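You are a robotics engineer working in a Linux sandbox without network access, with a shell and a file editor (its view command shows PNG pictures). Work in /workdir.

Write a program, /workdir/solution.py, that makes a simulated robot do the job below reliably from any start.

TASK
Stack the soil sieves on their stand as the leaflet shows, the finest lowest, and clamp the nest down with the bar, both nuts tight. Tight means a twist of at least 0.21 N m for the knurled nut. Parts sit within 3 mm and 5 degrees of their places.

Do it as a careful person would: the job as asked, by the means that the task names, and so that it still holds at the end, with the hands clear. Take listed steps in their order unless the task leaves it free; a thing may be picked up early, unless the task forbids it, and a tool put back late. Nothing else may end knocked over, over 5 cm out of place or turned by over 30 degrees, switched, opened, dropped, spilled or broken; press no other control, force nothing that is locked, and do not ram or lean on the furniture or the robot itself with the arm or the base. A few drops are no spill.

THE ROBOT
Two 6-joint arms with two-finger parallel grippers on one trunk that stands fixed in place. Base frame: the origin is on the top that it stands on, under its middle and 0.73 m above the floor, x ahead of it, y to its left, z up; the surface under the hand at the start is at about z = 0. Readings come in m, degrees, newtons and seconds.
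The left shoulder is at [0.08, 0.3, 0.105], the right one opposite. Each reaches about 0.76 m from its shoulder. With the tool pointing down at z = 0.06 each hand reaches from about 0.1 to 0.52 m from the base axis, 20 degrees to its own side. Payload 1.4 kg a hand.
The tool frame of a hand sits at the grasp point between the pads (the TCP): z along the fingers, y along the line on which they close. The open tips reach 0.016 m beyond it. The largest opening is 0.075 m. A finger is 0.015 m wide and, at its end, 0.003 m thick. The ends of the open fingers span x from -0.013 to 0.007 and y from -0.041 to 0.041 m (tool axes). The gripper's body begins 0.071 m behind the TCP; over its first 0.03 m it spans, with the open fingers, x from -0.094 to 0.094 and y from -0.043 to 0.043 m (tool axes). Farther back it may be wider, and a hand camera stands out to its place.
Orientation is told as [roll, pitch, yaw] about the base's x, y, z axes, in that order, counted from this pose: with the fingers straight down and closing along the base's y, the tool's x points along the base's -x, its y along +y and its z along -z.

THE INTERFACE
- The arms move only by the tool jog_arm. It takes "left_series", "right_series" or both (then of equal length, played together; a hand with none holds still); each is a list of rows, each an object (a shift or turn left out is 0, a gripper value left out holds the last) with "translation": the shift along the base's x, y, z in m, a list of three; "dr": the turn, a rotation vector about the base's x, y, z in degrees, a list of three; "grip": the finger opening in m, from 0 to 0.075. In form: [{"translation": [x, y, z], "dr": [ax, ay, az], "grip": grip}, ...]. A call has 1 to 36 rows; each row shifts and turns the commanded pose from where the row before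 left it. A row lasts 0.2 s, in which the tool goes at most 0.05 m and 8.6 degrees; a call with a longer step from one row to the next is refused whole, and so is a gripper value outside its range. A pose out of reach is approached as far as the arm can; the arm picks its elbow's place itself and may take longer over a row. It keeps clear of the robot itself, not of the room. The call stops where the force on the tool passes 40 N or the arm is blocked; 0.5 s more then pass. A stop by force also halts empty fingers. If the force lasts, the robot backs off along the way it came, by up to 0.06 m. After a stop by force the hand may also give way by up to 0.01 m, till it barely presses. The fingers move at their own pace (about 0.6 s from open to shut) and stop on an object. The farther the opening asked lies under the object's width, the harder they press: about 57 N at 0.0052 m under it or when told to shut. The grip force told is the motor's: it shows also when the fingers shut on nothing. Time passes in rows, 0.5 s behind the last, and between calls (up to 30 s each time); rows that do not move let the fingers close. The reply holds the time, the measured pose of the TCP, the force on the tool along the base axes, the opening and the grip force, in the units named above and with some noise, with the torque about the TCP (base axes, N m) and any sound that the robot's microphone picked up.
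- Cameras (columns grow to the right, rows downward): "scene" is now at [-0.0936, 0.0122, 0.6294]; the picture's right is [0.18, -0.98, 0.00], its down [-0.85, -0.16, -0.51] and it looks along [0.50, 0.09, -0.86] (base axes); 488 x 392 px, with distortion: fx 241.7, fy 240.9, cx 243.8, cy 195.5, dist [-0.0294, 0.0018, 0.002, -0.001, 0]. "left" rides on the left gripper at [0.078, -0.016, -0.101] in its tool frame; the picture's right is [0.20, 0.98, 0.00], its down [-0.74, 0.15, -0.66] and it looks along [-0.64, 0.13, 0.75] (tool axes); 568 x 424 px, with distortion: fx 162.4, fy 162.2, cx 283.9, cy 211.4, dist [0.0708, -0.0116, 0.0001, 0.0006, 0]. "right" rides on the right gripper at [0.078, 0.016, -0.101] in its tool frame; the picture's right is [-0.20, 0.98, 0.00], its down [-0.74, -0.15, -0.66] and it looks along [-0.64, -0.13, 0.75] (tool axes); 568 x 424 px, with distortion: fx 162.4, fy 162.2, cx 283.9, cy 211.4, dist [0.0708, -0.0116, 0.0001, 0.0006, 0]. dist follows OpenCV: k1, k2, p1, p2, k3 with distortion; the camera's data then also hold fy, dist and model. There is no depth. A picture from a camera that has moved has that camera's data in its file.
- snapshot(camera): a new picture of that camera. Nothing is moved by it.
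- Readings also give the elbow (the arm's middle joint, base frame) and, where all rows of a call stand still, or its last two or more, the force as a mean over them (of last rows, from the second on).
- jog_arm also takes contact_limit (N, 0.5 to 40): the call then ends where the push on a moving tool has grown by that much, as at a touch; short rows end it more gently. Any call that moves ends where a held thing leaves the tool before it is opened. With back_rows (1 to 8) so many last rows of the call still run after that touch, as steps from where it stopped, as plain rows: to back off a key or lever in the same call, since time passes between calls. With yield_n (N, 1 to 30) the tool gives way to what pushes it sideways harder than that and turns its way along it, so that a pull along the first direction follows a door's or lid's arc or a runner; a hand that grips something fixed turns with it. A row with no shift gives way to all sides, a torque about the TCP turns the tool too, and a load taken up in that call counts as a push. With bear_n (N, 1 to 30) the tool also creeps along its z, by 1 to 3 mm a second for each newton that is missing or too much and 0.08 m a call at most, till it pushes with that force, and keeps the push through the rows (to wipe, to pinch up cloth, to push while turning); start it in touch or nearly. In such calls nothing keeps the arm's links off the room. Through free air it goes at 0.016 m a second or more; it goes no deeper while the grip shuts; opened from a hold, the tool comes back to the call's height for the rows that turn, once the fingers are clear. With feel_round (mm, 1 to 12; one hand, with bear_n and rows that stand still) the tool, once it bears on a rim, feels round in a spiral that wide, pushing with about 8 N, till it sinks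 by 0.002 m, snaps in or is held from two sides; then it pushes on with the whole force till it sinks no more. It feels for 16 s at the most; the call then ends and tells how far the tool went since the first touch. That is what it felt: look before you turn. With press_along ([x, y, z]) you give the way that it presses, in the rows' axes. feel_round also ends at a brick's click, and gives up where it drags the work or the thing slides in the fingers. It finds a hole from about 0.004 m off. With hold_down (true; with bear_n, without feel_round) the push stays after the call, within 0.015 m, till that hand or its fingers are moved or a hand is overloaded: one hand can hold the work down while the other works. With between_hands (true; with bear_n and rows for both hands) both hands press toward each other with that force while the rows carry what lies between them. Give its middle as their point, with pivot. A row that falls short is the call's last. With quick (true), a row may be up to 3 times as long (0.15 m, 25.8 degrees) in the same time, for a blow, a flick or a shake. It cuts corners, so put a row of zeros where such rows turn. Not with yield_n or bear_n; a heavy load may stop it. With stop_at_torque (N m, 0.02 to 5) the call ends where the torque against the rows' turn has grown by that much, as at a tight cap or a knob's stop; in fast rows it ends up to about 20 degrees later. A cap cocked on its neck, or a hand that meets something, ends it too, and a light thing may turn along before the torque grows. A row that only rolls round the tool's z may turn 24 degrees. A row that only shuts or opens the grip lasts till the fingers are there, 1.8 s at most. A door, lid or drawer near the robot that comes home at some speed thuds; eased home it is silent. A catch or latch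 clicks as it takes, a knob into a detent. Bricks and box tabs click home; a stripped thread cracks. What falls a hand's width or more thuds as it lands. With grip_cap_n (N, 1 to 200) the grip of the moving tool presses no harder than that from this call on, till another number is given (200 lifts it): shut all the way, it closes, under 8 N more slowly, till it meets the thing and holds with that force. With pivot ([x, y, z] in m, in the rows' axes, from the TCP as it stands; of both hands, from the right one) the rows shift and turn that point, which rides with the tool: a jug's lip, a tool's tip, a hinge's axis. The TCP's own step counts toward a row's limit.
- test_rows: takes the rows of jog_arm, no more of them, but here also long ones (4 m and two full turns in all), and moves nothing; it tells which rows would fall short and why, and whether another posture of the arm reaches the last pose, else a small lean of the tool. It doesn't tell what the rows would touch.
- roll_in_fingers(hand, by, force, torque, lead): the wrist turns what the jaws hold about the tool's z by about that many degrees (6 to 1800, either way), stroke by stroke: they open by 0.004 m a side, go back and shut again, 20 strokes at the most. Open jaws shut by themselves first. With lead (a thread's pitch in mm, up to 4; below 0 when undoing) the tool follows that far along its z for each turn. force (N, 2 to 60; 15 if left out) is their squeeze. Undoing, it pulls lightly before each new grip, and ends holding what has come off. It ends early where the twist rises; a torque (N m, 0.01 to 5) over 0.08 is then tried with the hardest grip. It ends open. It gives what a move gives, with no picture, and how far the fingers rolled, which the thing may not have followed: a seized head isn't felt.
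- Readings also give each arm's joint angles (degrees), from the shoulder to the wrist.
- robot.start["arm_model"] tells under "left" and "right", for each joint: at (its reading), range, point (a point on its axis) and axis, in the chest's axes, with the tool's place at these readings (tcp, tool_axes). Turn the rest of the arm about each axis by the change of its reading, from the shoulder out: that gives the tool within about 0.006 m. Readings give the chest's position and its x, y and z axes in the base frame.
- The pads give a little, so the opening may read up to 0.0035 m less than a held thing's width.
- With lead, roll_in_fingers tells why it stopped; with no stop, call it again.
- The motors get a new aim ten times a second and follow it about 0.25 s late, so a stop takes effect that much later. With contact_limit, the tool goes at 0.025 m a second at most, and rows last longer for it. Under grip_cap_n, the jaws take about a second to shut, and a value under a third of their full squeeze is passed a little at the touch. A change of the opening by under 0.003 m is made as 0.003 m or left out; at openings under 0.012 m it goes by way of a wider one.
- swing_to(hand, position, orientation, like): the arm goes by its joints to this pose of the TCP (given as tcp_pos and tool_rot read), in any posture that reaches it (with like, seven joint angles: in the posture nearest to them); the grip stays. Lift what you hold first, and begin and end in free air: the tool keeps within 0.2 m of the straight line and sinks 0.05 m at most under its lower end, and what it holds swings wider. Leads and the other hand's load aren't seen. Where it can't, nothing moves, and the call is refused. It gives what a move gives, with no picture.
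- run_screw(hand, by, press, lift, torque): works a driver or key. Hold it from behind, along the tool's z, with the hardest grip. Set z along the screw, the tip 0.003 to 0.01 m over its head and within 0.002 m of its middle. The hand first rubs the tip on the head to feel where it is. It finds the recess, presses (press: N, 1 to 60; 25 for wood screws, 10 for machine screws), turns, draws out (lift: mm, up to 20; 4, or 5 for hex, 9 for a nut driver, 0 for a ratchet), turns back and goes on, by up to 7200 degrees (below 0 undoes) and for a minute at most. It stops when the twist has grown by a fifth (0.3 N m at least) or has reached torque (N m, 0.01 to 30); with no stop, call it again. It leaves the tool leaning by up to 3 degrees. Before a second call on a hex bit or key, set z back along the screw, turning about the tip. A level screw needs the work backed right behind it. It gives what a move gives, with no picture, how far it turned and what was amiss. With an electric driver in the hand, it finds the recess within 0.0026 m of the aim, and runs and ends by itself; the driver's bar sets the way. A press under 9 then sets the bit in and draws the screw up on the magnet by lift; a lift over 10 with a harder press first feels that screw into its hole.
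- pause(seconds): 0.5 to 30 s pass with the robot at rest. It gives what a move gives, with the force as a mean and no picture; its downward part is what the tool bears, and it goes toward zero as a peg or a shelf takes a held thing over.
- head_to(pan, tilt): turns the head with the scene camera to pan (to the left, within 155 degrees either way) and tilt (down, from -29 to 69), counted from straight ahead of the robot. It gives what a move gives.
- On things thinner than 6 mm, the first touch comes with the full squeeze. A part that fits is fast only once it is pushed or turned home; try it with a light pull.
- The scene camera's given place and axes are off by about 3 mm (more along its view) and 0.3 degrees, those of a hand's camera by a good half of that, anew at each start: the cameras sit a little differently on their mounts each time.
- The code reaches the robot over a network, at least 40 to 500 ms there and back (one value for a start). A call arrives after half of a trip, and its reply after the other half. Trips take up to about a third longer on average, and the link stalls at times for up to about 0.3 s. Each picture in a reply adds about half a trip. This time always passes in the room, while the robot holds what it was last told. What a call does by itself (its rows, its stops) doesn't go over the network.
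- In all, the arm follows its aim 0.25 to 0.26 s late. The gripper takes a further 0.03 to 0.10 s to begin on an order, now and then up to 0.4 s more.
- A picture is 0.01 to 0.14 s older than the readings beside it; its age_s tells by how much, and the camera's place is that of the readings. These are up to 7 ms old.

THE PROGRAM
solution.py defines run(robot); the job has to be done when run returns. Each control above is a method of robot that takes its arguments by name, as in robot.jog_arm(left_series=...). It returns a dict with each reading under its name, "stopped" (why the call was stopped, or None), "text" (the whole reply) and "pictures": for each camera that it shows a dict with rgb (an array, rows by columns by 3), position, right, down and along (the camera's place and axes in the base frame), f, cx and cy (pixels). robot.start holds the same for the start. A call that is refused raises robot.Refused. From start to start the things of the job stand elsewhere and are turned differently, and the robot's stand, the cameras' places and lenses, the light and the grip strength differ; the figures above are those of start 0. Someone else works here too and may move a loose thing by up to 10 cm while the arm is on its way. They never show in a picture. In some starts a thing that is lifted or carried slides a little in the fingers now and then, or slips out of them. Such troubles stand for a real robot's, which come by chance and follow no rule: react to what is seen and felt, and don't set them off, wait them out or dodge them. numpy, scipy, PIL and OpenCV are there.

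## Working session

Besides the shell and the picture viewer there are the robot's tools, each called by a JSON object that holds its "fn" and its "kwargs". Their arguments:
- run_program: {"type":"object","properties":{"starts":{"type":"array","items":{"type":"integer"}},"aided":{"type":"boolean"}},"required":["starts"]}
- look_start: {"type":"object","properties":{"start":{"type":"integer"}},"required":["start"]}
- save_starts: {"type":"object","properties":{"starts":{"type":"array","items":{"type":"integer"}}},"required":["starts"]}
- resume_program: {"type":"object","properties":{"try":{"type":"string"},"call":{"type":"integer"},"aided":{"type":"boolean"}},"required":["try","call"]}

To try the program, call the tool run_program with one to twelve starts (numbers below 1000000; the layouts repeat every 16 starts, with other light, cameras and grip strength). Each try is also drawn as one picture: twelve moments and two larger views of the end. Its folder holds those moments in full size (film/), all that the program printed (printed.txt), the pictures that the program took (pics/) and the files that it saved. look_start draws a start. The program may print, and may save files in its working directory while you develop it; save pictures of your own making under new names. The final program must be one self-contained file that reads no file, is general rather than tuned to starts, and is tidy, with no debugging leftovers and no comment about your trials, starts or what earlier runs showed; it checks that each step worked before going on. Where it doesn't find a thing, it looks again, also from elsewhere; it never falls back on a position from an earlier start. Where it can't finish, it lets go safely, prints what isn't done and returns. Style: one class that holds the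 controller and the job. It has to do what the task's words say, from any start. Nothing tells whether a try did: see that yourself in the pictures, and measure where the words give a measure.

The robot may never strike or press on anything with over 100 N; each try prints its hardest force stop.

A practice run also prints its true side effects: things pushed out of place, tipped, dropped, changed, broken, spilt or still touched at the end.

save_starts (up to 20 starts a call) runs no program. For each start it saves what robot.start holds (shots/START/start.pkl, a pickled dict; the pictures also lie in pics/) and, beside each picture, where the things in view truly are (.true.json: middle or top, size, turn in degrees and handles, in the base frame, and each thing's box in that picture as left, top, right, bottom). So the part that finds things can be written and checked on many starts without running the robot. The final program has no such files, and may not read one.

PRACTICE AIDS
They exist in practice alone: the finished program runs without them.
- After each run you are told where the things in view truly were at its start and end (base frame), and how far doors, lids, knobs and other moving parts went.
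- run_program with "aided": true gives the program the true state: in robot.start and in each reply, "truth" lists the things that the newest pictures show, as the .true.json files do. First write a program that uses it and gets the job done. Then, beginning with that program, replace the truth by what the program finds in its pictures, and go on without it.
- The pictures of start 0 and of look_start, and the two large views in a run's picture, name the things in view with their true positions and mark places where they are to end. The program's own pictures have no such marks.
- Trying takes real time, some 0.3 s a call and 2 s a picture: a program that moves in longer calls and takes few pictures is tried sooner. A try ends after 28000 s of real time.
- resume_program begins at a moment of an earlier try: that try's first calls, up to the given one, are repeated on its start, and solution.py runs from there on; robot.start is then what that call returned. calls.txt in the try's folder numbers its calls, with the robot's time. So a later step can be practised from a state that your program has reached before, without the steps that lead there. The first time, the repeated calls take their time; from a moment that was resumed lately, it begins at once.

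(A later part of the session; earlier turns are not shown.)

```bash
cd /workdir; cat src/a_model.py
```

```text
"""Stacks the soil sieves on their stand and clamps the nest with the bar and the two nuts.

Things are found by matching drawings of them with the pictures. Each sighting feeds a Kalman filter
that holds the places of the things and the errors of the arms' readings. Lengths are in metres and
angles in degrees; a pose is a 4 x 4 matrix, and most helpers also take whole stacks of poses.
"""
from collections import Counter
from contextlib import suppress
from itertools import product
from types import SimpleNamespace as Rec

import cv2
import numpy as np
from numpy.linalg import inv, norm
from scipy.sparse.csgraph import dijkstra
from scipy.spatial.transform import Rotation

# ---------------------------------------------------------------------------------------- geometry

X, Y, Z = range(3)


def shift(x=0.0, y=0.0, z=0.0):
    offset = np.stack(np.broadcast_arrays(x, y, z), -1)
    pose = np.zeros(offset.shape[:-1] + (4, 4)) + np.eye(4)
    pose[..., :3, 3] = offset
    return pose


def turn(axis, degrees):
    angle, i, j = np.radians(degrees), (axis + 1) % 3, (axis + 2) % 3
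    pose = np.zeros(np.shape(angle) + (4, 4)) + np.eye(4)
    pose[..., i, i] = pose[..., j, j] = np.cos(angle)
    pose[..., j, i], pose[..., i, j] = np.sin(angle), -np.sin(angle)
    return pose


def frame(position, rotation):
    pose = shift(*position)
    pose[:3, :3] = rotation.as_matrix()
    return pose


def placed(x, y, z, yaw, roll, pitch):
    return shift(x, y, z) @ turn(Z, yaw) @ turn(X, roll) @ turn(Y, pitch)


def carry(pose, points):
    return np.asarray(points) @ np.swapaxes(pose[..., :3, :3], -1, -2) + pose[..., None, :3, 3]


def gap(pose, origin):
    """The shift and the rotation vector (in radians) that lead from origin to pose."""
    return np.r_[pose[:3, 3] - origin[:3, 3], Rotation.from_matrix(pose[:3, :3] @ origin[:3, :3].T).as_rotvec()]


def stepped(pose, step):
    """The pose after a step as gap tells it."""
    return frame(pose[:3, 3] + step[:3], Rotation.from_rotvec(step[3:]) * Rotation.from_matrix(pose[:3, :3]))


def between(start, end, count):
    return np.array([stepped(start, gap(end, start) * share) for share in np.linspace(0, 1, count + 1)])


def spread(metres, degrees):
    """The covariance of a pose that is uncertain by so much."""
    return np.diag([metres ** 2] * 3 + [np.radians(degrees) ** 2] * 3)


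def heading(pose):
    return np.degrees(np.arctan2(pose[..., 1, 0], pose[..., 0, 0]))


def lean(pose):
    return np.degrees(np.arccos(np.clip(pose[..., 2, 2], -1, 1)))


# ----------------------------------------------------------------------------------------- the arms

SIDE = {'left': 1, 'right': -1}
OTHER = {'left': 'right', 'right': 'left'}
SHOULDER = {hand: shift(.06, .3 * side, .105) for hand, side in SIDE.items()}
LOWEST = np.array([-148, -88, 2, -88, -88, -118])
HIGHEST = np.array([148, 118, 175, 88, 88, 118])
DOWN = turn(Y, 180)
WRIST_TO_TCP = shift(.044, 0, .1663)


def links(shoulder, q):
    """The poses of upper arm, forearm, wrist and tool at the joint angles q."""
    upper = shoulder @ turn(Z, q[..., 0]) @ shift(x=.02) @ turn(Y, q[..., 1])
    fore = upper @ shift(z=.264) @ turn(Y, q[..., 2] - 90)
    wrist = fore @ shift(.245, 0, .06) @ turn(Y, q[..., 3] - 90)
    return upper, fore, wrist, wrist @ shift(z=-.074) @ turn(X, q[..., 4]) @ turn(Z, q[..., 5]) @ DOWN @ WRIST_TO_TCP


def forward(shoulder, q):
    return links(shoulder, q)[-1]


def backward(shoulder, tool):
    """The joint angles for a pose of the tool; they are NaN where it is out of reach."""
    tool = inv(shoulder) @ tool
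    x, y, z = np.moveaxis((tool @ inv(WRIST_TO_TCP))[..., :3, 3], -1, 0)
    yaw = np.arctan2(y, x)
    wrist = turn(Z, -np.degrees(yaw)) @ tool @ DOWN
    pitch = np.arctan2(wrist[..., 0, 2], wrist[..., 2, 2])
    out, up = np.hypot(x, y) - .02 + .074 * np.sin(pitch), z + .074 * np.cos(pitch)
    span, upper, fore = np.hypot(out, up), .264, np.hypot(.245, .06)
    with np.errstate(invalid='ignore'):
        lift = np.arctan2(out, up) - np.arccos((upper ** 2 + span ** 2 - fore ** 2) / (2 * upper * span))
        bend = np.arccos((span ** 2 - upper ** 2 - fore ** 2) / (2 * upper * fore)) + np.arctan2(.06, .245)
    swing, roll = np.arcsin(np.clip(-wrist[..., 1, 2], -1, 1)), np.arctan2(wrist[..., 1, 0], wrist[..., 1, 1])
    return np.degrees(np.stack([yaw, lift, bend, pitch - lift - bend + np.pi, swing, roll], -1))


def leeway(q):
    """How far the joints stay from their limits and from the stretched arm."""
    return np.nan_to_num(np.minimum(np.minimum(q - LOWEST, HIGHEST - q).min(-1), q[..., 2] - 22), nan=-99)


def weight_on(q):
    """The relative torque that gravity puts on each joint."""
    upper, fore, wrist = np.moveaxis(np.radians(np.cumsum(q[..., 1:4], -1) - [0, 104, 180]), -1, 0)
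    swing = np.radians(q[..., 4])
    hand = -np.sin(wrist) * (.3 + .7 * np.cos(swing))
    return np.stack([0 * hand, np.sin(upper) + .7 * np.cos(fore) + .3 * hand, np.cos(fore) + .4 * hand, hand,
                     -np.sin(swing) * np.cos(wrist), 0 * hand], -1)


def pointing(azimuth, tilt):
    """The tool leaning so that its fingers point towards azimuth; they close along a level line."""
    return turn(Z, azimuth) @ turn(Y, -np.asarray(tilt)) @ DOWN


def tilt_of(tool):
    return np.degrees(np.arctan2(-tool[2, 0], -tool[2, 2]))


def beads(*strings):
    """Spheres (x, y, z, radius), from strings of them given by the first, the last and their number."""
    return np.vstack([np.linspace(*string) for string in strings])


ARM_SPHERES = (beads(((0, 0, .03, .036), (0, 0, .264, .05), 5)),
               beads(((.04, 0, .06, .045), (.245, 0, .06, .045), 5)),
               beads(((.02, 0, -.04, .035), (.075, 0, -.074, .035), 2),
                     ((-.015, 0, -.074, .03), (.04, 0, -.074, .035), 2)))
HAND_SPHERES = beads(*[((-.002, y, z, .013), (-.085, y, z, .013), 6) for y in (-.029, 0, .029) for z in (-.061, -.077)],
                     ((-.044, 0, -.105, .032), (-.044, 0, -.17, .035), 3),
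                     ((-.01, 0, -.12, .015), (.06, 0, -.115, .015), 4))
FINGER_SPHERES = beads(((.004, .001, .009, .004), (.001, .011, -.04, .011), 6),
                       ((-.004, .001, .012, .004), (-.024, .003, -.017, .006), 4),
                       ((-.016, .007, -.03, .009), (-.05, .01, -.045, .011), 3),
                       ((-.038, .006, -.03, .007), (-.084, .011, -.055, .011), 4))
# Cuts across a finger: the z of each, the finger's thickness there, and the x of its two edges.
FINGER_SECTIONS = ((.012, .003, .008, -.004), (.016, .003, -.002, -.005), (-.015, .0075, .009, -.028),
                   (-.056, .026, .009, -.095), (-.07, .026, .01, -.097))


def hand_spheres(hand, opening):
    """The fingers' spheres and those of the rest of the hand, in the tool's frame."""
    finger, camera = FINGER_SPHERES + [0, opening / 2, 0, 0], [.088, -.018 * SIDE[hand], -.11, .023]
    return np.vstack([finger, finger * [1, -1, 1, 1]]), np.vstack([HAND_SPHERES, camera])


def arm_spheres(shoulder, q):
    return np.concatenate([placed_spheres(*pair) for pair in zip(links(shoulder, q), ARM_SPHERES)], -2)


def placed_spheres(pose, spheres):
    centres = carry(pose, spheres[:, :3])
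    return np.concatenate([centres, np.broadcast_to(spheres[:, 3:], centres.shape[:-1] + (1,))], -1)


# --------------------------------------------------------------------------------------- the things

PLATE_TOP, ROD_OFFSET, ROD_TOP = .018, .078, .191
RIM_RADIUS, SPIGOT, BAR_HEIGHT, NUT_HEIGHT = .05, .007, .016, .02
SPIGOT_PROFILE = [(.0443, 0), (.0443, SPIGOT), (RIM_RADIUS, SPIGOT)]
SIEVES = ('blue', 'green', 'yellow', 'red')  # from the finest up, as on the leaflet
LEANING = [(height, yaw, 0, pitch) for height, pitch in ((.026, 35), (.04, 60)) for yaw in range(0, 360, 30)]

# Red, green and blue as they look where the table is 140, 140, 140; the fourth number marks bare metal.
TABLE, BLACK, STEEL, MESH = np.array([(140, 140, 140, 0), (50, 50, 50, 0), (158, 158, 153, 1), (140, 135, 128, 0)])
PLATE, WHITE, PAPER, CARD = np.array([(197, 189, 178, 0), (215, 208, 200, 0), (250, 246, 245, 0), (125, 95, 65, 0)])
PAINT = dict(zip(SIEVES, np.array([(50, 76, 145, 0), (48, 110, 66, 0), (196, 165, 45, 0), (175, 56, 50, 0)])))


def lathe(profile, colours, x=0.0):
    """The faces of a round body with a profile of (radius, height) corners."""
    return [('wall' if a[0] == b[0] else 'disc', (x, 0.0), a, b, colour)
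            for a, b, colour in zip(profile, profile[1:], colours)]


def shelter(radius, height):
    """The space under a round body, which lies in its shadow."""
    return [('shadow', (0.0, 0.0), (radius, height), (0, height), None)]


def block(low, high, colour):
    return [('box', (0.0, 0.0), low, high, colour)]


def raised(faces, x, y, z):
    """The same faces at another place."""
    return [(kind, xy, tuple(np.add(a, (x, y, z))), tuple(np.add(b, (x, y, z))), colour) if kind == 'box' else
            (kind, (xy[0] + x, xy[1] + y), (a[0], a[1] + z), (b[0], b[1] + z), colour)
            for kind, xy, a, b, colour in faces]


def post(radius, bottom, top, x=0.0):
    """A solid cylinder, as its pose and its half sizes."""
    return shift(x, 0, (bottom + top) / 2), np.array([radius, (top - bottom) / 2])


def slab(low, high):
    """A solid box, as its pose and its half sizes."""
    return shift(*np.add(low, high) / 2), np.subtract(high, low) / 2


def model(faces, solids, yaws=(0,), pitch=0, fallen=(), blur=.25):
    """A kind of thing: the faces that it shows, the solids that it fills, the ways in which it rests on the table as
    (z, yaw, roll, pitch), as it belongs and after a fall, and by how many pixels its drawing may be off."""
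    return Rec(faces=faces, solids=solids, size=solids[0][1].max(),
               upright=[(0, yaw, 0, pitch) for yaw in yaws], fallen=list(fallen), blur=blur)


def stand_model():
    faces = block((-.1, -.0678, .0013), (.1, .0678, .017), PLATE)
    faces += lathe([(.0527, PLATE_TOP), (.0527, .025), (.0575, .025), (.0575, PLATE_TOP)], [BLACK * 1.2] * 3)
    solids = [slab((-.1, -.068, 0), (.1, .068, PLATE_TOP)), post(.057, 0, .025)]
    for x in (-ROD_OFFSET, ROD_OFFSET):
        faces += lathe([(.004, .022), (.004, ROD_TOP), (0, ROD_TOP)], [STEEL] * 2, x)
        solids.append(post(.004, 0, ROD_TOP, x))
    return model(faces, solids, range(0, 180, 12))


def pan_model():
    profile = [(RIM_RADIUS, .0012), (RIM_RADIUS, .03), (.0475, .03), (.0475, .0045), (0, .0045)]
    faces = lathe(profile, [.92 * WHITE, WHITE, 1.05 * WHITE, .84 * WHITE])
    return model(faces, [post(RIM_RADIUS, 0, .03)], fallen=[(.03, 0, 0, 180), *LEANING])


def sieve_model(paint):
    profile = SPIGOT_PROFILE + [(RIM_RADIUS, .035), (.0474, .035), (.0474, .0102), (.0432, .0102), (0, .0102)]
    faces = lathe(profile, [paint, paint, paint, 1.15 * paint, paint, .62 * paint, MESH]) + shelter(.0499, SPIGOT)
    return model(faces, [post(RIM_RADIUS, 0, .035)], fallen=[(.035, 0, 0, 180), *LEANING])


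def lid_model():
    profile = SPIGOT_PROFILE + [(RIM_RADIUS, .0108), (.0106, .0108), (.0106, .0327), (0, .0327)]
    faces = lathe(profile, [WHITE, WHITE, .9 * WHITE, WHITE, BLACK, BLACK]) + shelter(.0499, SPIGOT)
    return model(faces, [post(RIM_RADIUS, 0, .011), post(.0105, .011, .033)], fallen=LEANING)


def bar_model():
    faces = block((-.096, -.019, .0004), (.096, .019, .0156), STEEL)
    for x, radius, colour in ((0, .0125, STEEL * .5), (-ROD_OFFSET, .0049, BLACK), (ROD_OFFSET, .0049, BLACK)):
        faces += lathe([(radius, BAR_HEIGHT + 1e-5), (0, BAR_HEIGHT + 1e-5)], [colour], x)
    return model(faces, [slab((-.096, -.019, 0), (.096, .019, BAR_HEIGHT))], range(0, 180, 6))


def nut_model():
    profile = [(.0087, 0), (.0087, .0065), (.0162, .0065), (.0162, NUT_HEIGHT), (.0042, NUT_HEIGHT), (0, NUT_HEIGHT)]
    faces = lathe(profile, [.9 * BLACK] * 4 + [.2 * BLACK])
    faces += lathe([(.0087, 0), (.0044, 0), (0, 0)], [.9 * BLACK, .2 * BLACK])
    fallen = [(NUT_HEIGHT, 0, 0, 180)] + [(.0162, yaw, 0, 90) for yaw in range(0, 360, 24)]
    return model(faces, [post(.016, .0065, NUT_HEIGHT), post(.0087, 0, .0065)], fallen=fallen)


def leaflet_model():
    prop = turn(Y, -30) @ shift(.16, 0, .12), np.array([.03, .21, .12])
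    solids = [slab((-.003, -.21, 0), (.003, .21, .306)), prop]
    return model(block((0, -.21, 0), (.002, .21, .305), PAPER), solids, (-6, 0, 6), 30, blur=3)


def packet_model():
    faces = block((-.055, -.08, 0), (.055, .06, .05), WHITE) + block((-.055, .06, 0), (.055, .08, .05), CARD)
    return model(faces, [slab((-.055, -.08, 0), (.055, .08, .05))], range(0, 360, 20), blur=3)


KINDS = dict({name: sieve_model(paint) for name, paint in PAINT.items()}, stand=stand_model(), pan=pan_model(),
             lid=lid_model(), bar=bar_model(), nut=nut_model(), leaflet=leaflet_model(), packet=packet_model())

# For each part: where the TCP grips it (off its middle, above its foot), the fingers' opening before and in the
# grip, the height of its seat on the stand, and how far it sinks into that seat.
HANDLING = {name: Rec(aside=.0488, height=.031, opening=.026, width=.003, seat=PLATE_TOP + level, depth=SPIGOT)
            for name, level in zip(SIEVES, (.023, .051, .079, .107))}
HANDLING.update(pan=Rec(aside=.0488, height=.027, opening=.026, width=.003, seat=PLATE_TOP, depth=.0085),
                lid=Rec(aside=0, height=.0295, opening=.044, width=.0208, seat=PLATE_TOP + .135, depth=SPIGOT),
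                bar=Rec(aside=0, height=.0185, opening=.064, width=.0377, seat=PLATE_TOP + .146, depth=.027),
                nut=Rec(aside=0, height=.0195, opening=.05, width=.0304, seat=ROD_TOP - .004, depth=.004))
LID_TOP, BAR_TOP, PITCH = HANDLING['bar'].seat, HANDLING['bar'].seat + BAR_HEIGHT, .00125

# Grips for a nut that has fallen over, and those of them that can set it from its side onto its foot.
ALL_ROUND_A_NUT = [shift(z=.013 if abs(tilt - 180) > 55 else .006) @ pointing(0, tilt) @ shift(.0015, 0, -.007)
                   for tilt in range(60, 320, 4)]
UPENDING = [grip for grip in ALL_ROUND_A_NUT if round(tilt_of(grip)) in (-44, 64)]

# The upper arm in its own frame; the table, the wall behind it, the camera's mast and the bases of the arms.
UPPER_ARM = post(.06, -.06, .264)
BENCH_WIDTH = 1.3
TABLE_TOP = slab((-1, -1, -.1), (1, 1, 0))
FIXTURES = [slab((.745, -1, 0), (1, 1, 1)), post(.06, 0, .06), (turn(Y, -12) @ shift(z=.35), np.array([.045, .35]))]
FIXTURES += [(shift(*shoulder[:2, 3]) @ pose, size) for shoulder in SHOULDER.values()
             for pose, size in (slab((-.035, -.1, 0), (.035, .1, .01)), post(.05, 0, .1))]


def righting(grip, may_lie):
    """How to pitch a held part about the line on which the fingers close to put it down: the turn that brings it
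    to its rest, and the lean that it is left with, because the hand can tilt only so far over the table."""
    tilt = tilt_of(grip)
    for rest in (0, -90 * np.sign(tilt)):
        left = np.clip(tilt + rest, -26, 46) - tilt - rest
        if abs(left) < 25 or not may_lie:
            break
    return rest, left


def resting(kind, grip, pitch):
    """The pose in which a part touches the table when pitched about the line on which the fingers close."""
    pose = frame((0, 0, 0), Rotation.from_rotvec(-pitch * grip[:3, 1], degrees=True))
    return shift(z=-carry(pose, cover(kind.solids)[:, :3])[:, 2].min()) @ pose


def distance(spheres, solids):
    """The least distance between spheres and solids, which are cylinders or boxes with their half sizes."""
    least = np.full(spheres.shape[:-2], 1.0)
    for pose, size in solids:
        local = abs((spheres[..., :3] - pose[:3, 3]) @ pose[:3, :3])
        if len(size) == 2:
            local = np.stack([np.hypot(local[..., 0], local[..., 1]), local[..., 2]], -1)
        excess = local - size
        signed = norm(np.maximum(excess, 0), axis=-1) + np.minimum(excess.max(-1), 0)
        least = np.minimum(least, (signed - spheres[..., 3]).min(-1))
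    return least


def cover(solids):
    """Small spheres over the top and the bottom of solids."""
    spheres = []
    for pose, size in solids:
        half = size[[0, -2]]
        points = np.array(list(product(*[np.linspace(-h, h, int(h / .009) + 2) for h in half], (-size[-1], size[-1]))))
        if len(size) == 2:
            points[:, :2] *= (abs(points[:, :2]).max(1) / np.maximum(norm(points[:, :2], axis=1), 1e-9))[:, None]
        spheres.append(np.c_[carry(pose, points), np.zeros(len(points))])
    return np.vstack(spheres)
```

```bash
cd /workdir; cat src/b_vision.py
```

```text
# ------------------------------------------------------------------------------------------- vision

def view_of(picture):
    rgb = picture['rgb'].astype(np.float32)
    axes = Rotation.from_matrix(np.array([picture['right'], picture['down'], picture['along']]).T)
    return Rec(pose=frame(picture['position'], axes), dist=np.array(picture['dist'], float),
               lens=np.array([[picture['f'], 0, picture['cx']], [0, picture['fy'], picture['cy']], [0, 0, 1]]),
               fine=cv2.GaussianBlur(rgb, (0, 0), .6), soft=cv2.GaussianBlur(rgb, (0, 0), 1.3),
               hidden=np.zeros(rgb.shape[:2], np.uint8))


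def project(view, points):
    depth = np.maximum(points[..., 2], 1e-3)
    x, y = points[..., 0] / depth, points[..., 1] / depth
    r = np.minimum(x * x + y * y, 5)
    k1, k2, p1, p2, k3 = view.dist
    return np.stack([view.lens[0, 0] * (x * k + 2 * p1 * x * y + p2 * (r + 2 * x * x)) + view.lens[0, 2],
                     view.lens[1, 1] * (y * k + p1 * (r + 2 * y * y) + 2 * p2 * x * y) + view.lens[1, 2]], -1)


def rays(view, pixels):
    flat = cv2.undistortPointsIter(pixels.reshape(-1, 1, 2), view.lens, view.dist, None, None, (3, 20, 1e-9))[:, 0]
    return np.c_[flat, np.ones(len(flat))]


def sample(image, pixels):
    pixels = pixels.astype(np.float32)
    return cv2.remap(image, pixels[..., 0], pixels[..., 1], cv2.INTER_LINEAR, borderMode=cv2.BORDER_REPLICATE)


def in_sight(view, points):
    """Which of these points lie in the picture and not behind the robot."""
    pixels, size = project(view, points), np.array(view.hidden.shape[::-1])
    column, row = np.moveaxis(np.clip(pixels, 0, size - 1).astype(int), -1, 0)
    return (pixels > 3).all(-1) & (pixels < size - 4).all(-1) & (points[..., 2] > .01) & (view.hidden[row, column] == 0)


def hide(view, corners):
    """Marks the part of the picture that a convex piece of the robot covers."""
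    outline = cv2.convexHull(np.clip(project(view, corners), -4000, 4000).round().astype(np.int32))
    cv2.fillConvexPoly(view.hidden, outline, 1)
    cv2.polylines(view.hidden, [outline], True, 1, 7)


def cast(bodies, directions):
    """For rays from the camera: how far they go, and the colour, the face and whether it is bare metal."""
    count = len(directions)
    seen = Rec(depth=np.full(count, 9.), colour=np.zeros((count, 3)) + TABLE[:3],
               face=np.full(count, -1), metal=np.zeros(count, bool))

    def hit(depth, valid, colour, shade, face):
        valid = valid & (depth > 0) & (depth < seen.depth)
        if valid.any():
            seen.depth[valid], seen.face[valid], seen.metal[valid] = depth[valid], face, colour[3] > 0
            seen.colour[valid] = shade * colour[:3]

    number, shadows = 0, []
    with np.errstate(all='ignore'):
        for faces, pose in bodies:
            eye, way = inv(pose)[:3, 3], directions @ pose[:3, :3]
            level = (way[:, :2] ** 2).sum(1)
            for kind, xy, a, b, colour in faces:
                number += 3
                off = eye[:2] - xy
                if kind == 'disc':
                    depth = (a[1] - eye[2]) / way[:, 2]
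                    radius = np.hypot(*(off + depth[:, None] * way[:, :2]).T)
                    hit(depth, (radius - a[0]) * (radius - b[0]) <= 0, colour, 1, number)
                elif kind == 'wall':
                    along = way[:, :2] @ off
                    root = np.sqrt(along ** 2 - level * (off @ off - a[0] ** 2))
                    for side, depth in enumerate([(-along - root) / level, (root - along) / level]):
                        height = eye[2] + depth * way[:, 2]
                        hit(depth, (height - a[1]) * (height - b[1]) <= 0, colour, (.85, .7)[side], number + side)
                elif kind == 'shadow':
                    shadows.append((eye - (*xy, a[1]), way, a[0]))
                else:
                    low, high = (a - eye) / way, (b - eye) / way
                    entries = np.minimum(low, high)
                    depth = entries.max(1)
                    inside = depth < np.maximum(low, high).min(1)
                    for axis, shade in enumerate((.78, .78, 1)):
                        hit(depth, inside & (entries[:, axis] == depth), colour, shade, number + axis)
    shaded = np.zeros(count, bool)
    for eye, way, radius in shadows:
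        x, y, z = (eye + seen.depth[:, None] * way).T
        shaded |= (np.hypot(x, y) < radius) & (z < 1e-4) & (z > -.06)
    seen.colour[shaded] *= .35
    return seen


def edge_points(faces, eye, pitch):
    """Points on the edges and silhouettes of faces, about pitch radians apart, and the edges' directions."""
    points, ways, circles = [], [], set()

    def count(length, place, least):
        return int(np.clip(length / (pitch * norm(place - eye)), least, 120))

    def line(a, b):
        a, b = np.array(a, float), np.array(b, float)
        n = count(norm(b - a), (a + b) / 2, 1)
        points.append(a + (np.arange(n)[:, None] + .5) / n * (b - a))
        ways.append(np.tile((b - a) / norm(b - a), (n, 1)))

    for kind, xy, a, b, _ in faces:
        if kind == 'box':
            for corner, axis in product(product(*zip(a, b)), range(3)):
                if corner[axis] == a[axis]:
                    line(corner, np.where(np.arange(3) == axis, b, corner))
            continue
        for radius, height in (a, b):
            if kind != 'shadow' and radius > 0 and (xy, radius, height) not in circles:
                circles.add((xy, radius, height))
                t = np.linspace(0, 2 * np.pi, count(2 * np.pi * radius, np.array([*xy, height]), 10), endpoint=False)
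                points.append(np.c_[radius * np.cos(t), radius * np.sin(t), 0 * t] + [*xy, height])
                ways.append(np.c_[-np.sin(t), np.cos(t), 0 * t])
        if kind == 'wall':
            off = eye[:2] - xy
            for t in np.arctan2(off[1], off[0]) + np.arccos(min(1, a[0] / norm(off))) * np.array([-1, 1]):
                foot = xy + a[0] * np.array([np.cos(t), np.sin(t)])
                line([*foot, a[1]], [*foot, b[1]])
    return np.vstack(points), np.vstack(ways)


def outline(view, faces, pose, others, spacing=3):
    """The edges that the picture should show of a thing, each with the change of colour across it."""
    points, ways = edge_points(faces, inv(pose)[:3, 3], spacing / view.lens[0, 0])
    shown = in_sight(view, carry(pose, points))
    if shown.sum() < 8:
        return None
    points, ways = points[shown], ways[shown]
    places = carry(pose, points)
    pixels, ranges = project(view, places), norm(places, axis=1)
    normals = (project(view, carry(pose, points + 1e-4 * ways)) - pixels) @ [[0, 1], [-1, 0]]
    normals /= np.maximum(norm(normals, axis=1), 1e-12)[:, None]
    beside = rays(view, np.vstack([pixels + .6 * normals, pixels - .6 * normals]))
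    seen = cast([(faces, pose), *others], np.vstack([places / ranges[:, None], beside]))
    on, ahead, behind = np.arange(3 * len(points)).reshape(3, -1)
    change = seen.colour[ahead] - seen.colour[behind]
    chroma = change - change.mean(1, keepdims=True)
    coloured = norm(chroma, axis=1) > 45
    metal = (seen.metal[ahead] | seen.metal[behind]) & (norm(change, axis=1) < 120) & ~coloured
    uncovered = seen.depth[on] > ranges - .0006
    keep = uncovered & (seen.face[ahead] != seen.face[behind]) & (metal | (norm(change, axis=1) > 20))
    if keep.sum() < 8:
        return None
    change[coloured], change[metal] = (chroma + .5 * (change - chroma))[coloured], 23
    contrast = norm(change[keep], axis=1)
    return Rec(points=points[keep], pixels=pixels[keep], normals=normals[keep], metal=metal[keep],
               change=change[keep] / contrast[:, None], weight=np.clip(contrast / 80, .3, 1))


def nearest_edges(view, edges, reach):
    """How many pixels off each expected edge the picture has one, and how sure that is."""
    offsets = np.arange(-reach - 1, reach + 1.01, .25)
    colours = sample(view.fine, edges.pixels[:, None] + offsets[:, None] * edges.normals[:, None])
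    profile = (colours * edges.change[:, None]).sum(2)
    slope, offsets = profile[:, 4:] - profile[:, :-4], offsets[3:-3]
    slope = np.where(edges.metal[:, None], abs(slope), slope)
    before, here, after = slope[:, :-2], slope[:, 1:-1], slope[:, 2:]
    merit = ((here >= after) & (here > before)) * np.clip(here, 0, 30) * np.exp(-.5 * (offsets / (.6 * reach)) ** 2)
    best = np.arange(len(merit)), merit.argmax(1)
    offset = offsets[best[1]] + .125 * (before - after)[best] / np.minimum((before - 2 * here + after)[best], -1e-6)
    sure = np.clip((here[best] - 3) / 12, 0, 1) * (merit[best] > 0)
    return np.where(sure > 0, offset, 0), sure


def refine(view, faces, pose, guess, covariance, others):
    """Draws a pose onto the nearest edges of the picture."""
    prior = inv(covariance)
    for reach in (3, 2, 1.5):
        edges = outline(view, faces, pose, others)
        if edges is None:
            return None
        offset, sure = nearest_edges(view, edges, reach)
        goal = edges.pixels + offset[:, None] * edges.normals
        for _ in range(4):
            places = carry(pose, edges.points)
            pixels = project(view, places)
            miss = ((goal - pixels) * edges.normals).sum(1)
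            slope = ((project(view, places + 1e-5 * np.eye(3)[:, None]) - pixels) * edges.normals).sum(2).T / 1e-5
            slope = np.c_[slope, np.cross(places - pose[:3, 3], slope)]
            weight = 2 * sure * edges.weight / (1 + (miss / (.3 * reach)) ** 2)
            information = slope.T @ (slope * weight[:, None])
            pull = slope.T @ (weight * miss) - prior @ gap(pose, guess)
            pose = stepped(pose, np.linalg.solve(information + prior, pull))
    tolerance = 1 + .0003 * view.lens[0, 0] / norm(places, axis=1)
    return Rec(pose=pose, information=information, evidence=edges.weight.sum(),
               surprise=gap(pose, guess) @ prior @ gap(pose, guess),
               score=np.average(sure * np.exp(-(miss / tolerance) ** 2), weights=edges.weight))


def fit(view, faces, guess, covariance, others=()):
    """The pose before the camera in which the faces best match the picture, or None if they are out of sight."""
    edges = outline(view, faces, guess, others, 5)
    if edges is None:
        return None
    random, root = np.random.default_rng(0), np.linalg.cholesky(covariance)
    few = random.permutation(len(edges.points))[:160]
    arms, across, weight = edges.points[few] @ guess[:3, :3].T, 1.5 * edges.normals[few], edges.weight[few]

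    def merit(draws):
        steps = draws @ root.T
        turned = arms @ Rotation.from_rotvec(steps[:, 3:]).as_matrix().transpose(0, 2, 1)
        pixels = project(view, turned + (guess[:3, 3] + steps[:, :3])[:, None])
        slope = ((sample(view.soft, pixels + across) - sample(view.soft, pixels - across)) * edges.change[few]).sum(2)
        slope = np.where(edges.metal[few], .6 * abs(slope), slope)
        return np.tanh(slope / (40 * weight)) @ weight / weight.sum() - .003 * (draws ** 2).sum(1)

    draws = np.vstack([np.zeros(6), 1.1 * random.normal(size=(1200, 6))])
    draws = draws[np.argsort(-merit(draws))[:20]]
    for scale in (.5, .35, .25, .18, .12, .08, .05):
        nearby = draws[:, None] + scale * random.normal(size=(len(draws), 25, 6)) * (np.arange(25) > 0)[:, None]
        draws = nearby[np.arange(len(draws)), merit(nearby.reshape(-1, 6)).reshape(len(draws), -1).argmax(1)]
    fits = [refine(view, faces, stepped(guess, root @ draw), guess, covariance, others)
            for draw in (np.zeros(6), *draws[np.argsort(-merit(draws))[[0, 3]]])]
    return max(filter(None, fits), key=lambda found: found.score - .003 * found.surprise, default=None)


def paint_on(view, pose, others):
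    """The name of the paint that the wall of a sieve at this pose has in the picture."""
    wall = carry(pose @ turn(Z, np.arange(0, 360, 4)), [(.0487, 0, .024)])[:, 0]
    colours = sample(view.fine, project(view, wall)[None])[0] / np.median(view.fine[::8, ::8], (0, 1))
    tint = (colours - colours.mean(1, keepdims=True))[in_sight(view, wall) & (cast(others, wall).depth > 1)].sum(0)
    return max(SIEVES, key=lambda name: tint @ PAINT[name][:3] / PAINT[name][:3].std())


CELL = .003
GRID = np.stack(np.meshgrid(np.arange(-.05, .85, CELL), np.arange(-.95, .95, CELL), 0, indexing='ij'), -1)[:, :, 0]
VIVID = 2.5 * np.eye(3) - .5


def top_view(view, eye, known):
    """The picture laid onto the table top, as its difference from the bare table, with the known things left out."""
    points = carry(inv(eye), GRID)
    image, valid = sample(view.fine, project(view, points)), in_sight(view, points) & (GRID[..., 0] < .74)
    coarse = points[1::3, 1::3]
    taken = (cast(known, coarse.reshape(-1, 3)).face >= 0).reshape(coarse.shape[:2]).astype(np.uint8)
    valid &= cv2.resize(cv2.dilate(taken, np.ones((2, 2))), valid.shape[::-1]) == 0
    small, usable = image[::4, ::4], (valid & (abs(GRID[..., 1]) < .7))[::4, ::4]
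    if usable.sum() < 30:
        return Rec(image=0 * image, valid=0 * valid)
    table = overall = np.median(small[usable], 0) + 1
    for tolerance, blur in ((.15, 12), (.1, 8), (.07, 6)):
        bare = (usable * np.exp(-((small / table - 1) ** 2).mean(2) / tolerance ** 2)).astype(np.float32)[..., None]
        table = ((cv2.GaussianBlur(small * bare, (0, 0), blur) + 1e-3 * overall)
                 / (cv2.GaussianBlur(bare, (0, 0), blur)[..., None] + 1e-3))
    return Rec(image=(image / cv2.resize(table, valid.shape[::-1]) - 1) @ VIVID * valid[..., None], valid=valid)


def likeness(image, valid, drawing, body):
    """How well a drawing of a body agrees with each place of an image, in colour and in pattern."""
    def correlate(a, b):
        return cv2.matchTemplate(a, b, cv2.TM_CCORR)

    mask = cv2.dilate(body, cv2.getStructuringElement(cv2.MORPH_ELLIPSE, (9, 9)))
    drawing = cv2.GaussianBlur(drawing.astype(np.float32), (0, 0), .8) * mask[..., None]
    energy, relief = (drawing ** 2).sum(2), drawing - mask[..., None] * drawing.sum((0, 1)) / (mask.sum() + 1)
    there = correlate((image ** 2).sum(2), mask)
    level = sum(correlate(image[..., channel], mask) ** 2 for channel in range(3)) / (mask.sum() + 1)
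    variance = np.maximum(there - level, 0) + .02 * energy.sum() + 1e-6
    colour = 2 * correlate(image, drawing) / (there + .7 * correlate(valid, energy) + .3 * energy.sum() + 1e-6)
    pattern = correlate(image, relief) / np.sqrt(variance * ((relief ** 2).sum() + 1e-6))
    return (2 * np.maximum(colour, pattern) + pattern) / 3


def spot(top, eye, kind, rests, low, high, solids):
    """The places between the corners low and high, clear of some solids, that look like a thing in one of its
    rests, each with its merit."""
    size = max(norm(pose[:2, 3]) + norm(size[:-1]) for pose, size in kind.solids)
    half = int(size / CELL) + 14
    tile = int(np.clip(eye[2, 3] * .2 / CELL, 10, 40)) * (1 if len(rests) == 1 else 2)
    pad = half + tile
    image = cv2.copyMakeBorder(top.image.astype(np.float32), *[pad] * 4, cv2.BORDER_CONSTANT)
    valid = np.pad(top.valid, pad).astype(np.float32)
    window = GRID[:2 * half + 1, :2 * half + 1] - GRID[half, half]
    first, last = ((np.clip([low, high], (0, -.75), (.72, .75)) - GRID[0, 0, :2]) / CELL).astype(int)
    found = []
    for i, j in product(range(first[0], last[0], tile), range(first[1], last[1], tile)):
        area = np.s_[i + tile:i + 2 * pad, j + tile:j + 2 * pad]
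        if (image[area] ** 2).sum() < 1:
            continue
        middle = GRID[0, 0] + CELL * np.array([i + tile // 2, j + tile // 2, 0])
        directions = carry(inv(eye), window + middle).reshape(-1, 3)
        for rest in rests:
            seen = cast([(kind.faces, inv(eye) @ placed(*middle[:2], *rest))], directions)
            body = (seen.face >= 0).reshape(window.shape[:2]).astype(np.float32)
            shadow = .3 * cv2.GaussianBlur(body, (0, 0), 3) * (1 - body)
            drawing = (seen.colour.reshape(window.shape) / TABLE[:3] - 1) @ VIVID - shadow[..., None]
            merit = likeness(image[area], valid[area], drawing, body)
            for _ in range(2):
                cell = np.unravel_index(merit.argmax(), merit.shape)
                found.append((merit[cell], *(GRID[0, 0, :2] + CELL * np.add((i, j), cell)), *rest))
                cv2.circle(merit, (int(cell[1]), int(cell[0])), 12, 0, -1)
    best = []
    for merit, *place in sorted(found, reverse=True):
        if merit > .42 and all(norm(np.subtract(place[:2], other[:2])) > .03 for _, other in best):
            if distance(placed_spheres(placed(*place) @ kind.solids[0][0], np.zeros((1, 4))), solids) > .01:
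                best.append((merit, place))
    return best[:8]
```

```bash
cd /workdir; sed -n 1,270p src/c_control.py
```

```text
# ------------------------------------------------------------------------------ controller and job

# The filter's state starts with 30 numbers for each arm: the offsets of its joints, their play, their sag under
# gravity, and the seats of its camera and its shoulder. Then come the scene camera's seat, and x, y, z, yaw, roll
# and pitch of each thing: on the table, or in the stand's frame once it is mounted.
ARM_ERRORS = np.r_[1, 1, 1.5, 2.5, 3.5, 4, [.08] * 3, [.12] * 3, [.5] * 6,
                   [.0017] * 3, [.0035] * 3, .01, .01, .004, [.009] * 3]
SCENE_ERRORS = np.r_[.003, .003, .005, [.006] * 3]
SLOTS = {'left': np.arange(30), 'right': np.arange(30, 60), 'scene': np.arange(60, 66)}
NAMES = ('leaflet', 'stand', 'packet', 'lid', *SIEVES, 'pan', 'nut 1', 'nut 2', 'bar')
HOVER = .04
TWIST = .4  # N m; well over the 0.21 that make a nut tight, as the torque is only reckoned from the motors
PARKED = np.array([0., -35, 80, 55, 0, 0])
BALL = np.array([way / norm(way) for way in product((-1, 0, 1), repeat=3) if any(way)])


class SieveJob:
    """Drives the robot through the job. A step that goes wrong raises RuntimeError, and is then tried anew."""

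    def __init__(self, robot):
        self.robot, self.now = robot, robot.start
        self.random = np.random.default_rng(0)
        self.things = {name: Rec(name=name, kind=KINDS[name.split()[0]], handling=HANDLING.get(name.split()[0]),
                                 slots=66 + 6 * i + np.arange(6), known=False, fallen=False, level=0, mounted=False,
                                 seated=False, rod=0, down=False, tight=False)
                       for i, name in enumerate(NAMES)}
        self.stand = self.things['stand']
        self.stack = [self.things[name] for name in ('pan', *SIEVES, 'lid', 'bar')]
        self.nuts = [self.things['nut 1'], self.things['nut 2']]
        self.covariance = np.diag(np.r_[ARM_ERRORS, ARM_ERRORS, SCENE_ERRORS, np.zeros(6 * len(NAMES))] ** 2)
        self.state = np.zeros(len(self.covariance))
        self.mounts = {hand: inv(self.reading(hand)) @ view_of(robot.start['pictures'][hand]).pose for hand in SIDE}
        self.last_seen_from = {hand: backward(SHOULDER[hand], self.reading(hand)) for hand in SIDE}
        self.aims = {hand: self.reading(hand) for hand in SIDE}
        self.loads = dict.fromkeys(SIDE)
        self.walls, self.surveyed = [], False
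        self.mishaps = RuntimeError, ValueError, robot.Refused

    # ------------------------------------------------------------------------------ where things are

    def reading(self, hand):
        rotation = Rotation.from_euler('xyz', self.now[f'{hand}_tool_rot'], degrees=True)
        return frame(self.now[f'{hand}_tcp_pos'], rotation) @ DOWN

    def opening(self, hand):
        return self.now[f'{hand}_gripper_width']

    def gripping(self, hand):
        return self.opening(hand) > .0008 and self.now[f'{hand}_finger_force'] > 5

    def joint_errors(self, hand, q, state=None):
        offset, play, sag = (self.state if state is None else state)[SLOTS[hand][:18]].reshape(3, 6)
        return offset + play + sag * weight_on(q)

    def joints(self, hand):
        """The true joint angles."""
        q = backward(SHOULDER[hand], self.reading(hand))
        return q + self.joint_errors(hand, q)

    def as_read(self, hand, q):
        return q - self.joint_errors(hand, q - self.joint_errors(hand, q))

    def shoulder(self, hand, state=None):
        return stepped(SHOULDER[hand], (self.state if state is None else state)[SLOTS[hand][24:]])

    def tool(self, hand, q=None):
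        """The true pose of the tool, now or at the true joint angles q."""
        return forward(self.shoulder(hand), self.joints(hand) if q is None else q)

    def posture(self, hand, tool):
        return backward(self.shoulder(hand), tool)

    def mount(self, hand, state=None):
        return stepped(self.mounts[hand], (self.state if state is None else state)[SLOTS[hand][18:24]])

    def eye(self, view, state=None):
        """The true pose of the camera that took a picture."""
        state = self.state if state is None else state
        if view.camera == 'scene':
            return view.pose @ stepped(np.eye(4), state[SLOTS['scene']])
        q = view.q + self.joint_errors(view.camera, view.q, state)
        return forward(self.shoulder(view.camera, state), q) @ self.mount(view.camera, state)

    def pose(self, thing, state=None):
        pose = placed(*(self.state if state is None else state)[thing.slots])
        return self.pose(self.stand, state) @ pose if thing.mounted else pose

    def hold(self, hand):
        """The pose of the held part in the tool's frame."""
        return self.mount(hand) @ self.loads[hand].pose

    def assume(self, thing, place, doubt, mounted=False):
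        """Takes a thing to lie at a place, give or take doubt. Unless it is mounted or has fallen, it lies flat."""
        thing.known, thing.mounted = True, mounted
        self.state[thing.slots] = place
        self.covariance[thing.slots] = self.covariance[:, thing.slots] = 0
        self.loosen(thing, doubt, doubt / 2 if mounted else .12 * thing.kind.size * thing.fallen)

    def loosen(self, thing, across, up):
        size, has_heading = thing.kind.size, len(thing.kind.upright) > 1 or self.state[thing.slots[5]] % 180
        turning = np.degrees(np.array([1.6 * across * bool(has_heading), up, up]) / size)
        self.covariance[thing.slots, thing.slots] += np.square([across, across, up, *turning])

    def lose(self, thing):
        thing.known = thing.mounted = thing.seated = thing.down = thing.tight = False
        thing.level = 0

    def standing(self, but=()):
        return [thing for thing in self.things.values() if thing.known and not any(thing is other for other in but)]

    def nest(self):
        return [thing for thing in self.standing() if thing.mounted]

    # --------------------------------------------------------------------------------------- looking

    def look(self, camera):
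        view = view_of(self.robot.snapshot(camera=camera)['pictures'][camera])
        view.camera = camera
        if camera in SIDE:
            view.q = backward(SHOULDER[camera], view.pose @ inv(self.mounts[camera]))
            self.forget_play(camera, view.q)
            self.hide_fingers(view)
        to_camera = inv(self.eye(view))
        for hand in SIDE.keys() - {camera}:
            spheres = np.vstack([arm_spheres(self.shoulder(hand), self.joints(hand)),
                                 placed_spheres(self.tool(hand), np.vstack(hand_spheres(hand, self.opening(hand))))])
            for *centre, radius in placed_spheres(to_camera, spheres):
                if centre[2] > 1.5 * radius:
                    hide(view, centre + 1.1 * radius * BALL)
        return view

    def forget_play(self, hand, q):
        """A joint that has moved lies anew within its play."""
        kept, slots = np.exp(-abs(q - self.last_seen_from[hand]) / 8 - .03), SLOTS[hand][6:12]
        self.state[slots] *= kept
        self.covariance[slots] *= kept[:, None]
        self.covariance[:, slots] *= kept
        self.covariance[slots, slots] += (1 - kept ** 2) * ARM_ERRORS[6:12] ** 2
        self.last_seen_from[hand] = q

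    def hide_fingers(self, view):
        to_camera, half = inv(self.mount(view.camera)), self.opening(view.camera) / 2
        pieces = [[(x, side * (half + y), z) for z, thickness, *edges in cuts for x in edges for y in (0, thickness)]
                  for side in (-1, 1) for cuts in (FINGER_SECTIONS[:3], FINGER_SECTIONS[2:])]
        pieces += [product((.01, -.097), (-.045, .045), (-.064, -.09)),
                   product((-.015, -.05), (-.03, .03), (-.09, -.17))]
        for corners in pieces:
            hide(view, carry(to_camera, list(corners)))

    def bodies(self, view, but=()):
        """The faces and the pose before the camera of all that is known."""
        to_camera = inv(self.eye(view))
        bodies = [(thing.kind.faces, to_camera @ self.pose(thing)) for thing in self.standing(but)]
        return bodies + [(load.thing.kind.faces, to_camera @ self.tool(hand) @ self.hold(hand))
                         for hand, load in self.loads.items() if load and not any(load.thing is other for other in but)]

    def expect(self, view, thing, state):
        """Where a thing should lie before the camera, and how that depends on the state."""
        pose = inv(self.eye(view, state)) @ self.pose(thing, state)
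        slopes = np.zeros((6, len(state)))
        for slot in {*SLOTS[view.camera], *thing.slots, *self.stand.slots}:
            nudged = state + 1e-6 * (np.arange(len(state)) == slot)
            slopes[:, slot] = gap(inv(self.eye(view, nudged)) @ self.pose(thing, nudged), pose) / 1e-6
        return pose, slopes

    def match(self, view, thing):
        """The best match of a thing with a picture near its place, or None if too little of it would show.
        The stand is matched together with the parts that are seated on it."""
        parts = [part for part in self.nest() if part.seated and thing is self.stand]
        faces = sum((raised(part.kind.faces, *self.state[part.slots[:3]]) for part in parts), thing.kind.faces)
        guess, slopes = self.expect(view, thing, self.state)
        doubt = 1.5 * slopes @ self.covariance @ slopes.T + spread(.0008, .4)
        others = self.bodies(view, [thing, *parts])
        found = fit(view, faces, guess, doubt, others)
        if found is None or found.evidence < 12:
            return None
        if thing.name in SIEVES and paint_on(view, found.pose, others) != thing.name:
            found.score = 0
        found.guess, found.doubt = guess, doubt
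        return found

    def sight(self, view, thing):
        """Whether a thing is at its place, or None if the picture can't tell. What is seen goes into the filter."""
        found = self.match(view, thing)
        if found is None:
            return None
        if found.score < (.36 if thing is self.stand and self.nest() else .47) or found.surprise > 25:
            return False
        place, size = found.guess[:3, 3], thing.kind.size
        blur = thing.kind.blur * norm(place) / view.lens[0, 0]
        noise = spread(blur, np.degrees(blur / size))
        noise[:3, :3] += np.outer(place, place) * (blur / size) ** 2
        pull, state = np.linalg.solve(found.doubt, gap(found.pose, found.guess)), self.state
        for _ in range(3):
            guess, slopes = self.expect(view, thing, state)
            news = found.information @ (gap(found.pose, guess) + slopes @ (state - self.state)) + pull
            doubt = noise + slopes @ self.covariance @ slopes.T
            gain = self.covariance @ slopes.T @ inv(np.eye(6) + found.information @ doubt)
            state = self.state + gain @ news
        covariance = self.covariance - gain @ found.information @ slopes @ self.covariance
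        self.state, self.covariance = state, (covariance + covariance.T) / 2
        return True

    def candidates(self, view, thing, near, reach, rests):
        """The places within reach of a point where a picture may show a thing, on the level that it rests on."""
        down, structure = shift(z=-thing.level), [self.stand, *self.nest()]
        eye, ignored = down @ self.eye(view), [thing] + structure * (thing is self.stand or thing.level > 0)
        top = top_view(view, eye, self.bodies(view, ignored))
        solids = [(down @ pose, size) for pose, size in self.solids(structure if thing is self.stand else
                                                                    [thing, self.stand])]
        found = [(merit, [x, y, z + thing.level, *angles]) for rest in rests
                 for merit, (x, y, z, *angles) in spot(top, eye, thing.kind, rest, near - reach, near + reach, solids)
                 if view.camera == 'scene' or norm((x, y) - eye[:2, 3]) < .4]
        return sorted(found, reverse=True)[:20]

    def seek(self, view, thing, reach):
        """Searches a picture for a thing, within reach of where it was last thought to be."""
        last = self.state[thing.slots]
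        rests = [thing.kind.upright] + [[rest] for rest in thing.kind.fallen if thing.fallen]
        state, covariance, before = self.state.copy(), self.covariance.copy(), dict(vars(thing))
        best, best_place, doubt = 1.12, None, .005 + .004 * thing.kind.blur
        least = .68 if thing.fallen and thing in self.nuts else .5  # any dark speck looks like a nut from some side
        for merit, place in self.candidates(view, thing, last[:2], reach, rests):
            if thing is self.stand and before['known']:
                place[3] += 180 * round((last[3] - place[3]) / 180)
            self.assume(thing, place, doubt)
            found = self.match(view, thing)
            if found and found.score > least and self.shows_well(view, thing, found):
                flipped = before['known'] and abs(place[5] - last[5]) > 135  # seen end on, both ends look alike
                merit += found.score - .003 * found.surprise - .08 * flipped
                if merit > best:
                    best, best_place = merit, [*(self.eye(view) @ found.pose)[:2, 3], *place[2:]]
        if best_place:
            self.assume(thing, best_place, doubt)
            if self.sight(view, thing):
                return True
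        self.state, self.covariance = state, covariance
        vars(thing).update(before)
        return False

    def shows_well(self, view, thing, found):
        """Whether a match rests on a fair share of the thing's edges, and not on a bit that other things leave free."""
        whole = outline(view, thing.kind.faces, found.pose, ())
        return whole is not None and found.evidence > .45 * whole.weight.sum()

    def confirm(self, view, part):
        """Whether a part lies as thought. A fallen nut looks much alike from many sides, so it is sought anew."""
        if part.mounted or not part.fallen or part not in self.nuts:
            return self.sight(view, part)
        axis = self.pose(part)[:3, 2]
        return self.seek(view, part, .03) and axis @ self.pose(part)[:3, 2] > .9

    def check_stand(self, view):
        """Makes sure of the stand. If it is not quite where it should be, both it and the arm are doubted."""
        if self.sight(view, self.stand) is False:
            slots = SLOTS[view.camera]
            self.covariance[slots, slots] += (ARM_ERRORS / 4) ** 2
            self.loosen(self.stand, .004, 0)
            if not self.sight(view, self.stand):
                raise RuntimeError('the stand is not as it was')

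    def review(self, view, reach=.8, but=()):
        """Checks the loose things that a picture shows within reach, and follows those that have been moved."""
        place = self.eye(view)[:3, 3]
        loose = [thing for thing in self.standing(but) if not thing.mounted]
        near = [thing for thing in loose if norm(self.pose(thing)[:3, 3] - place) < reach]
        for thing in [thing for thing in near if self.sight(view, thing) is False]:
            self.seek(view, thing, .14)

    def viewpoint(self, hand, target, span, unlike=()):
```

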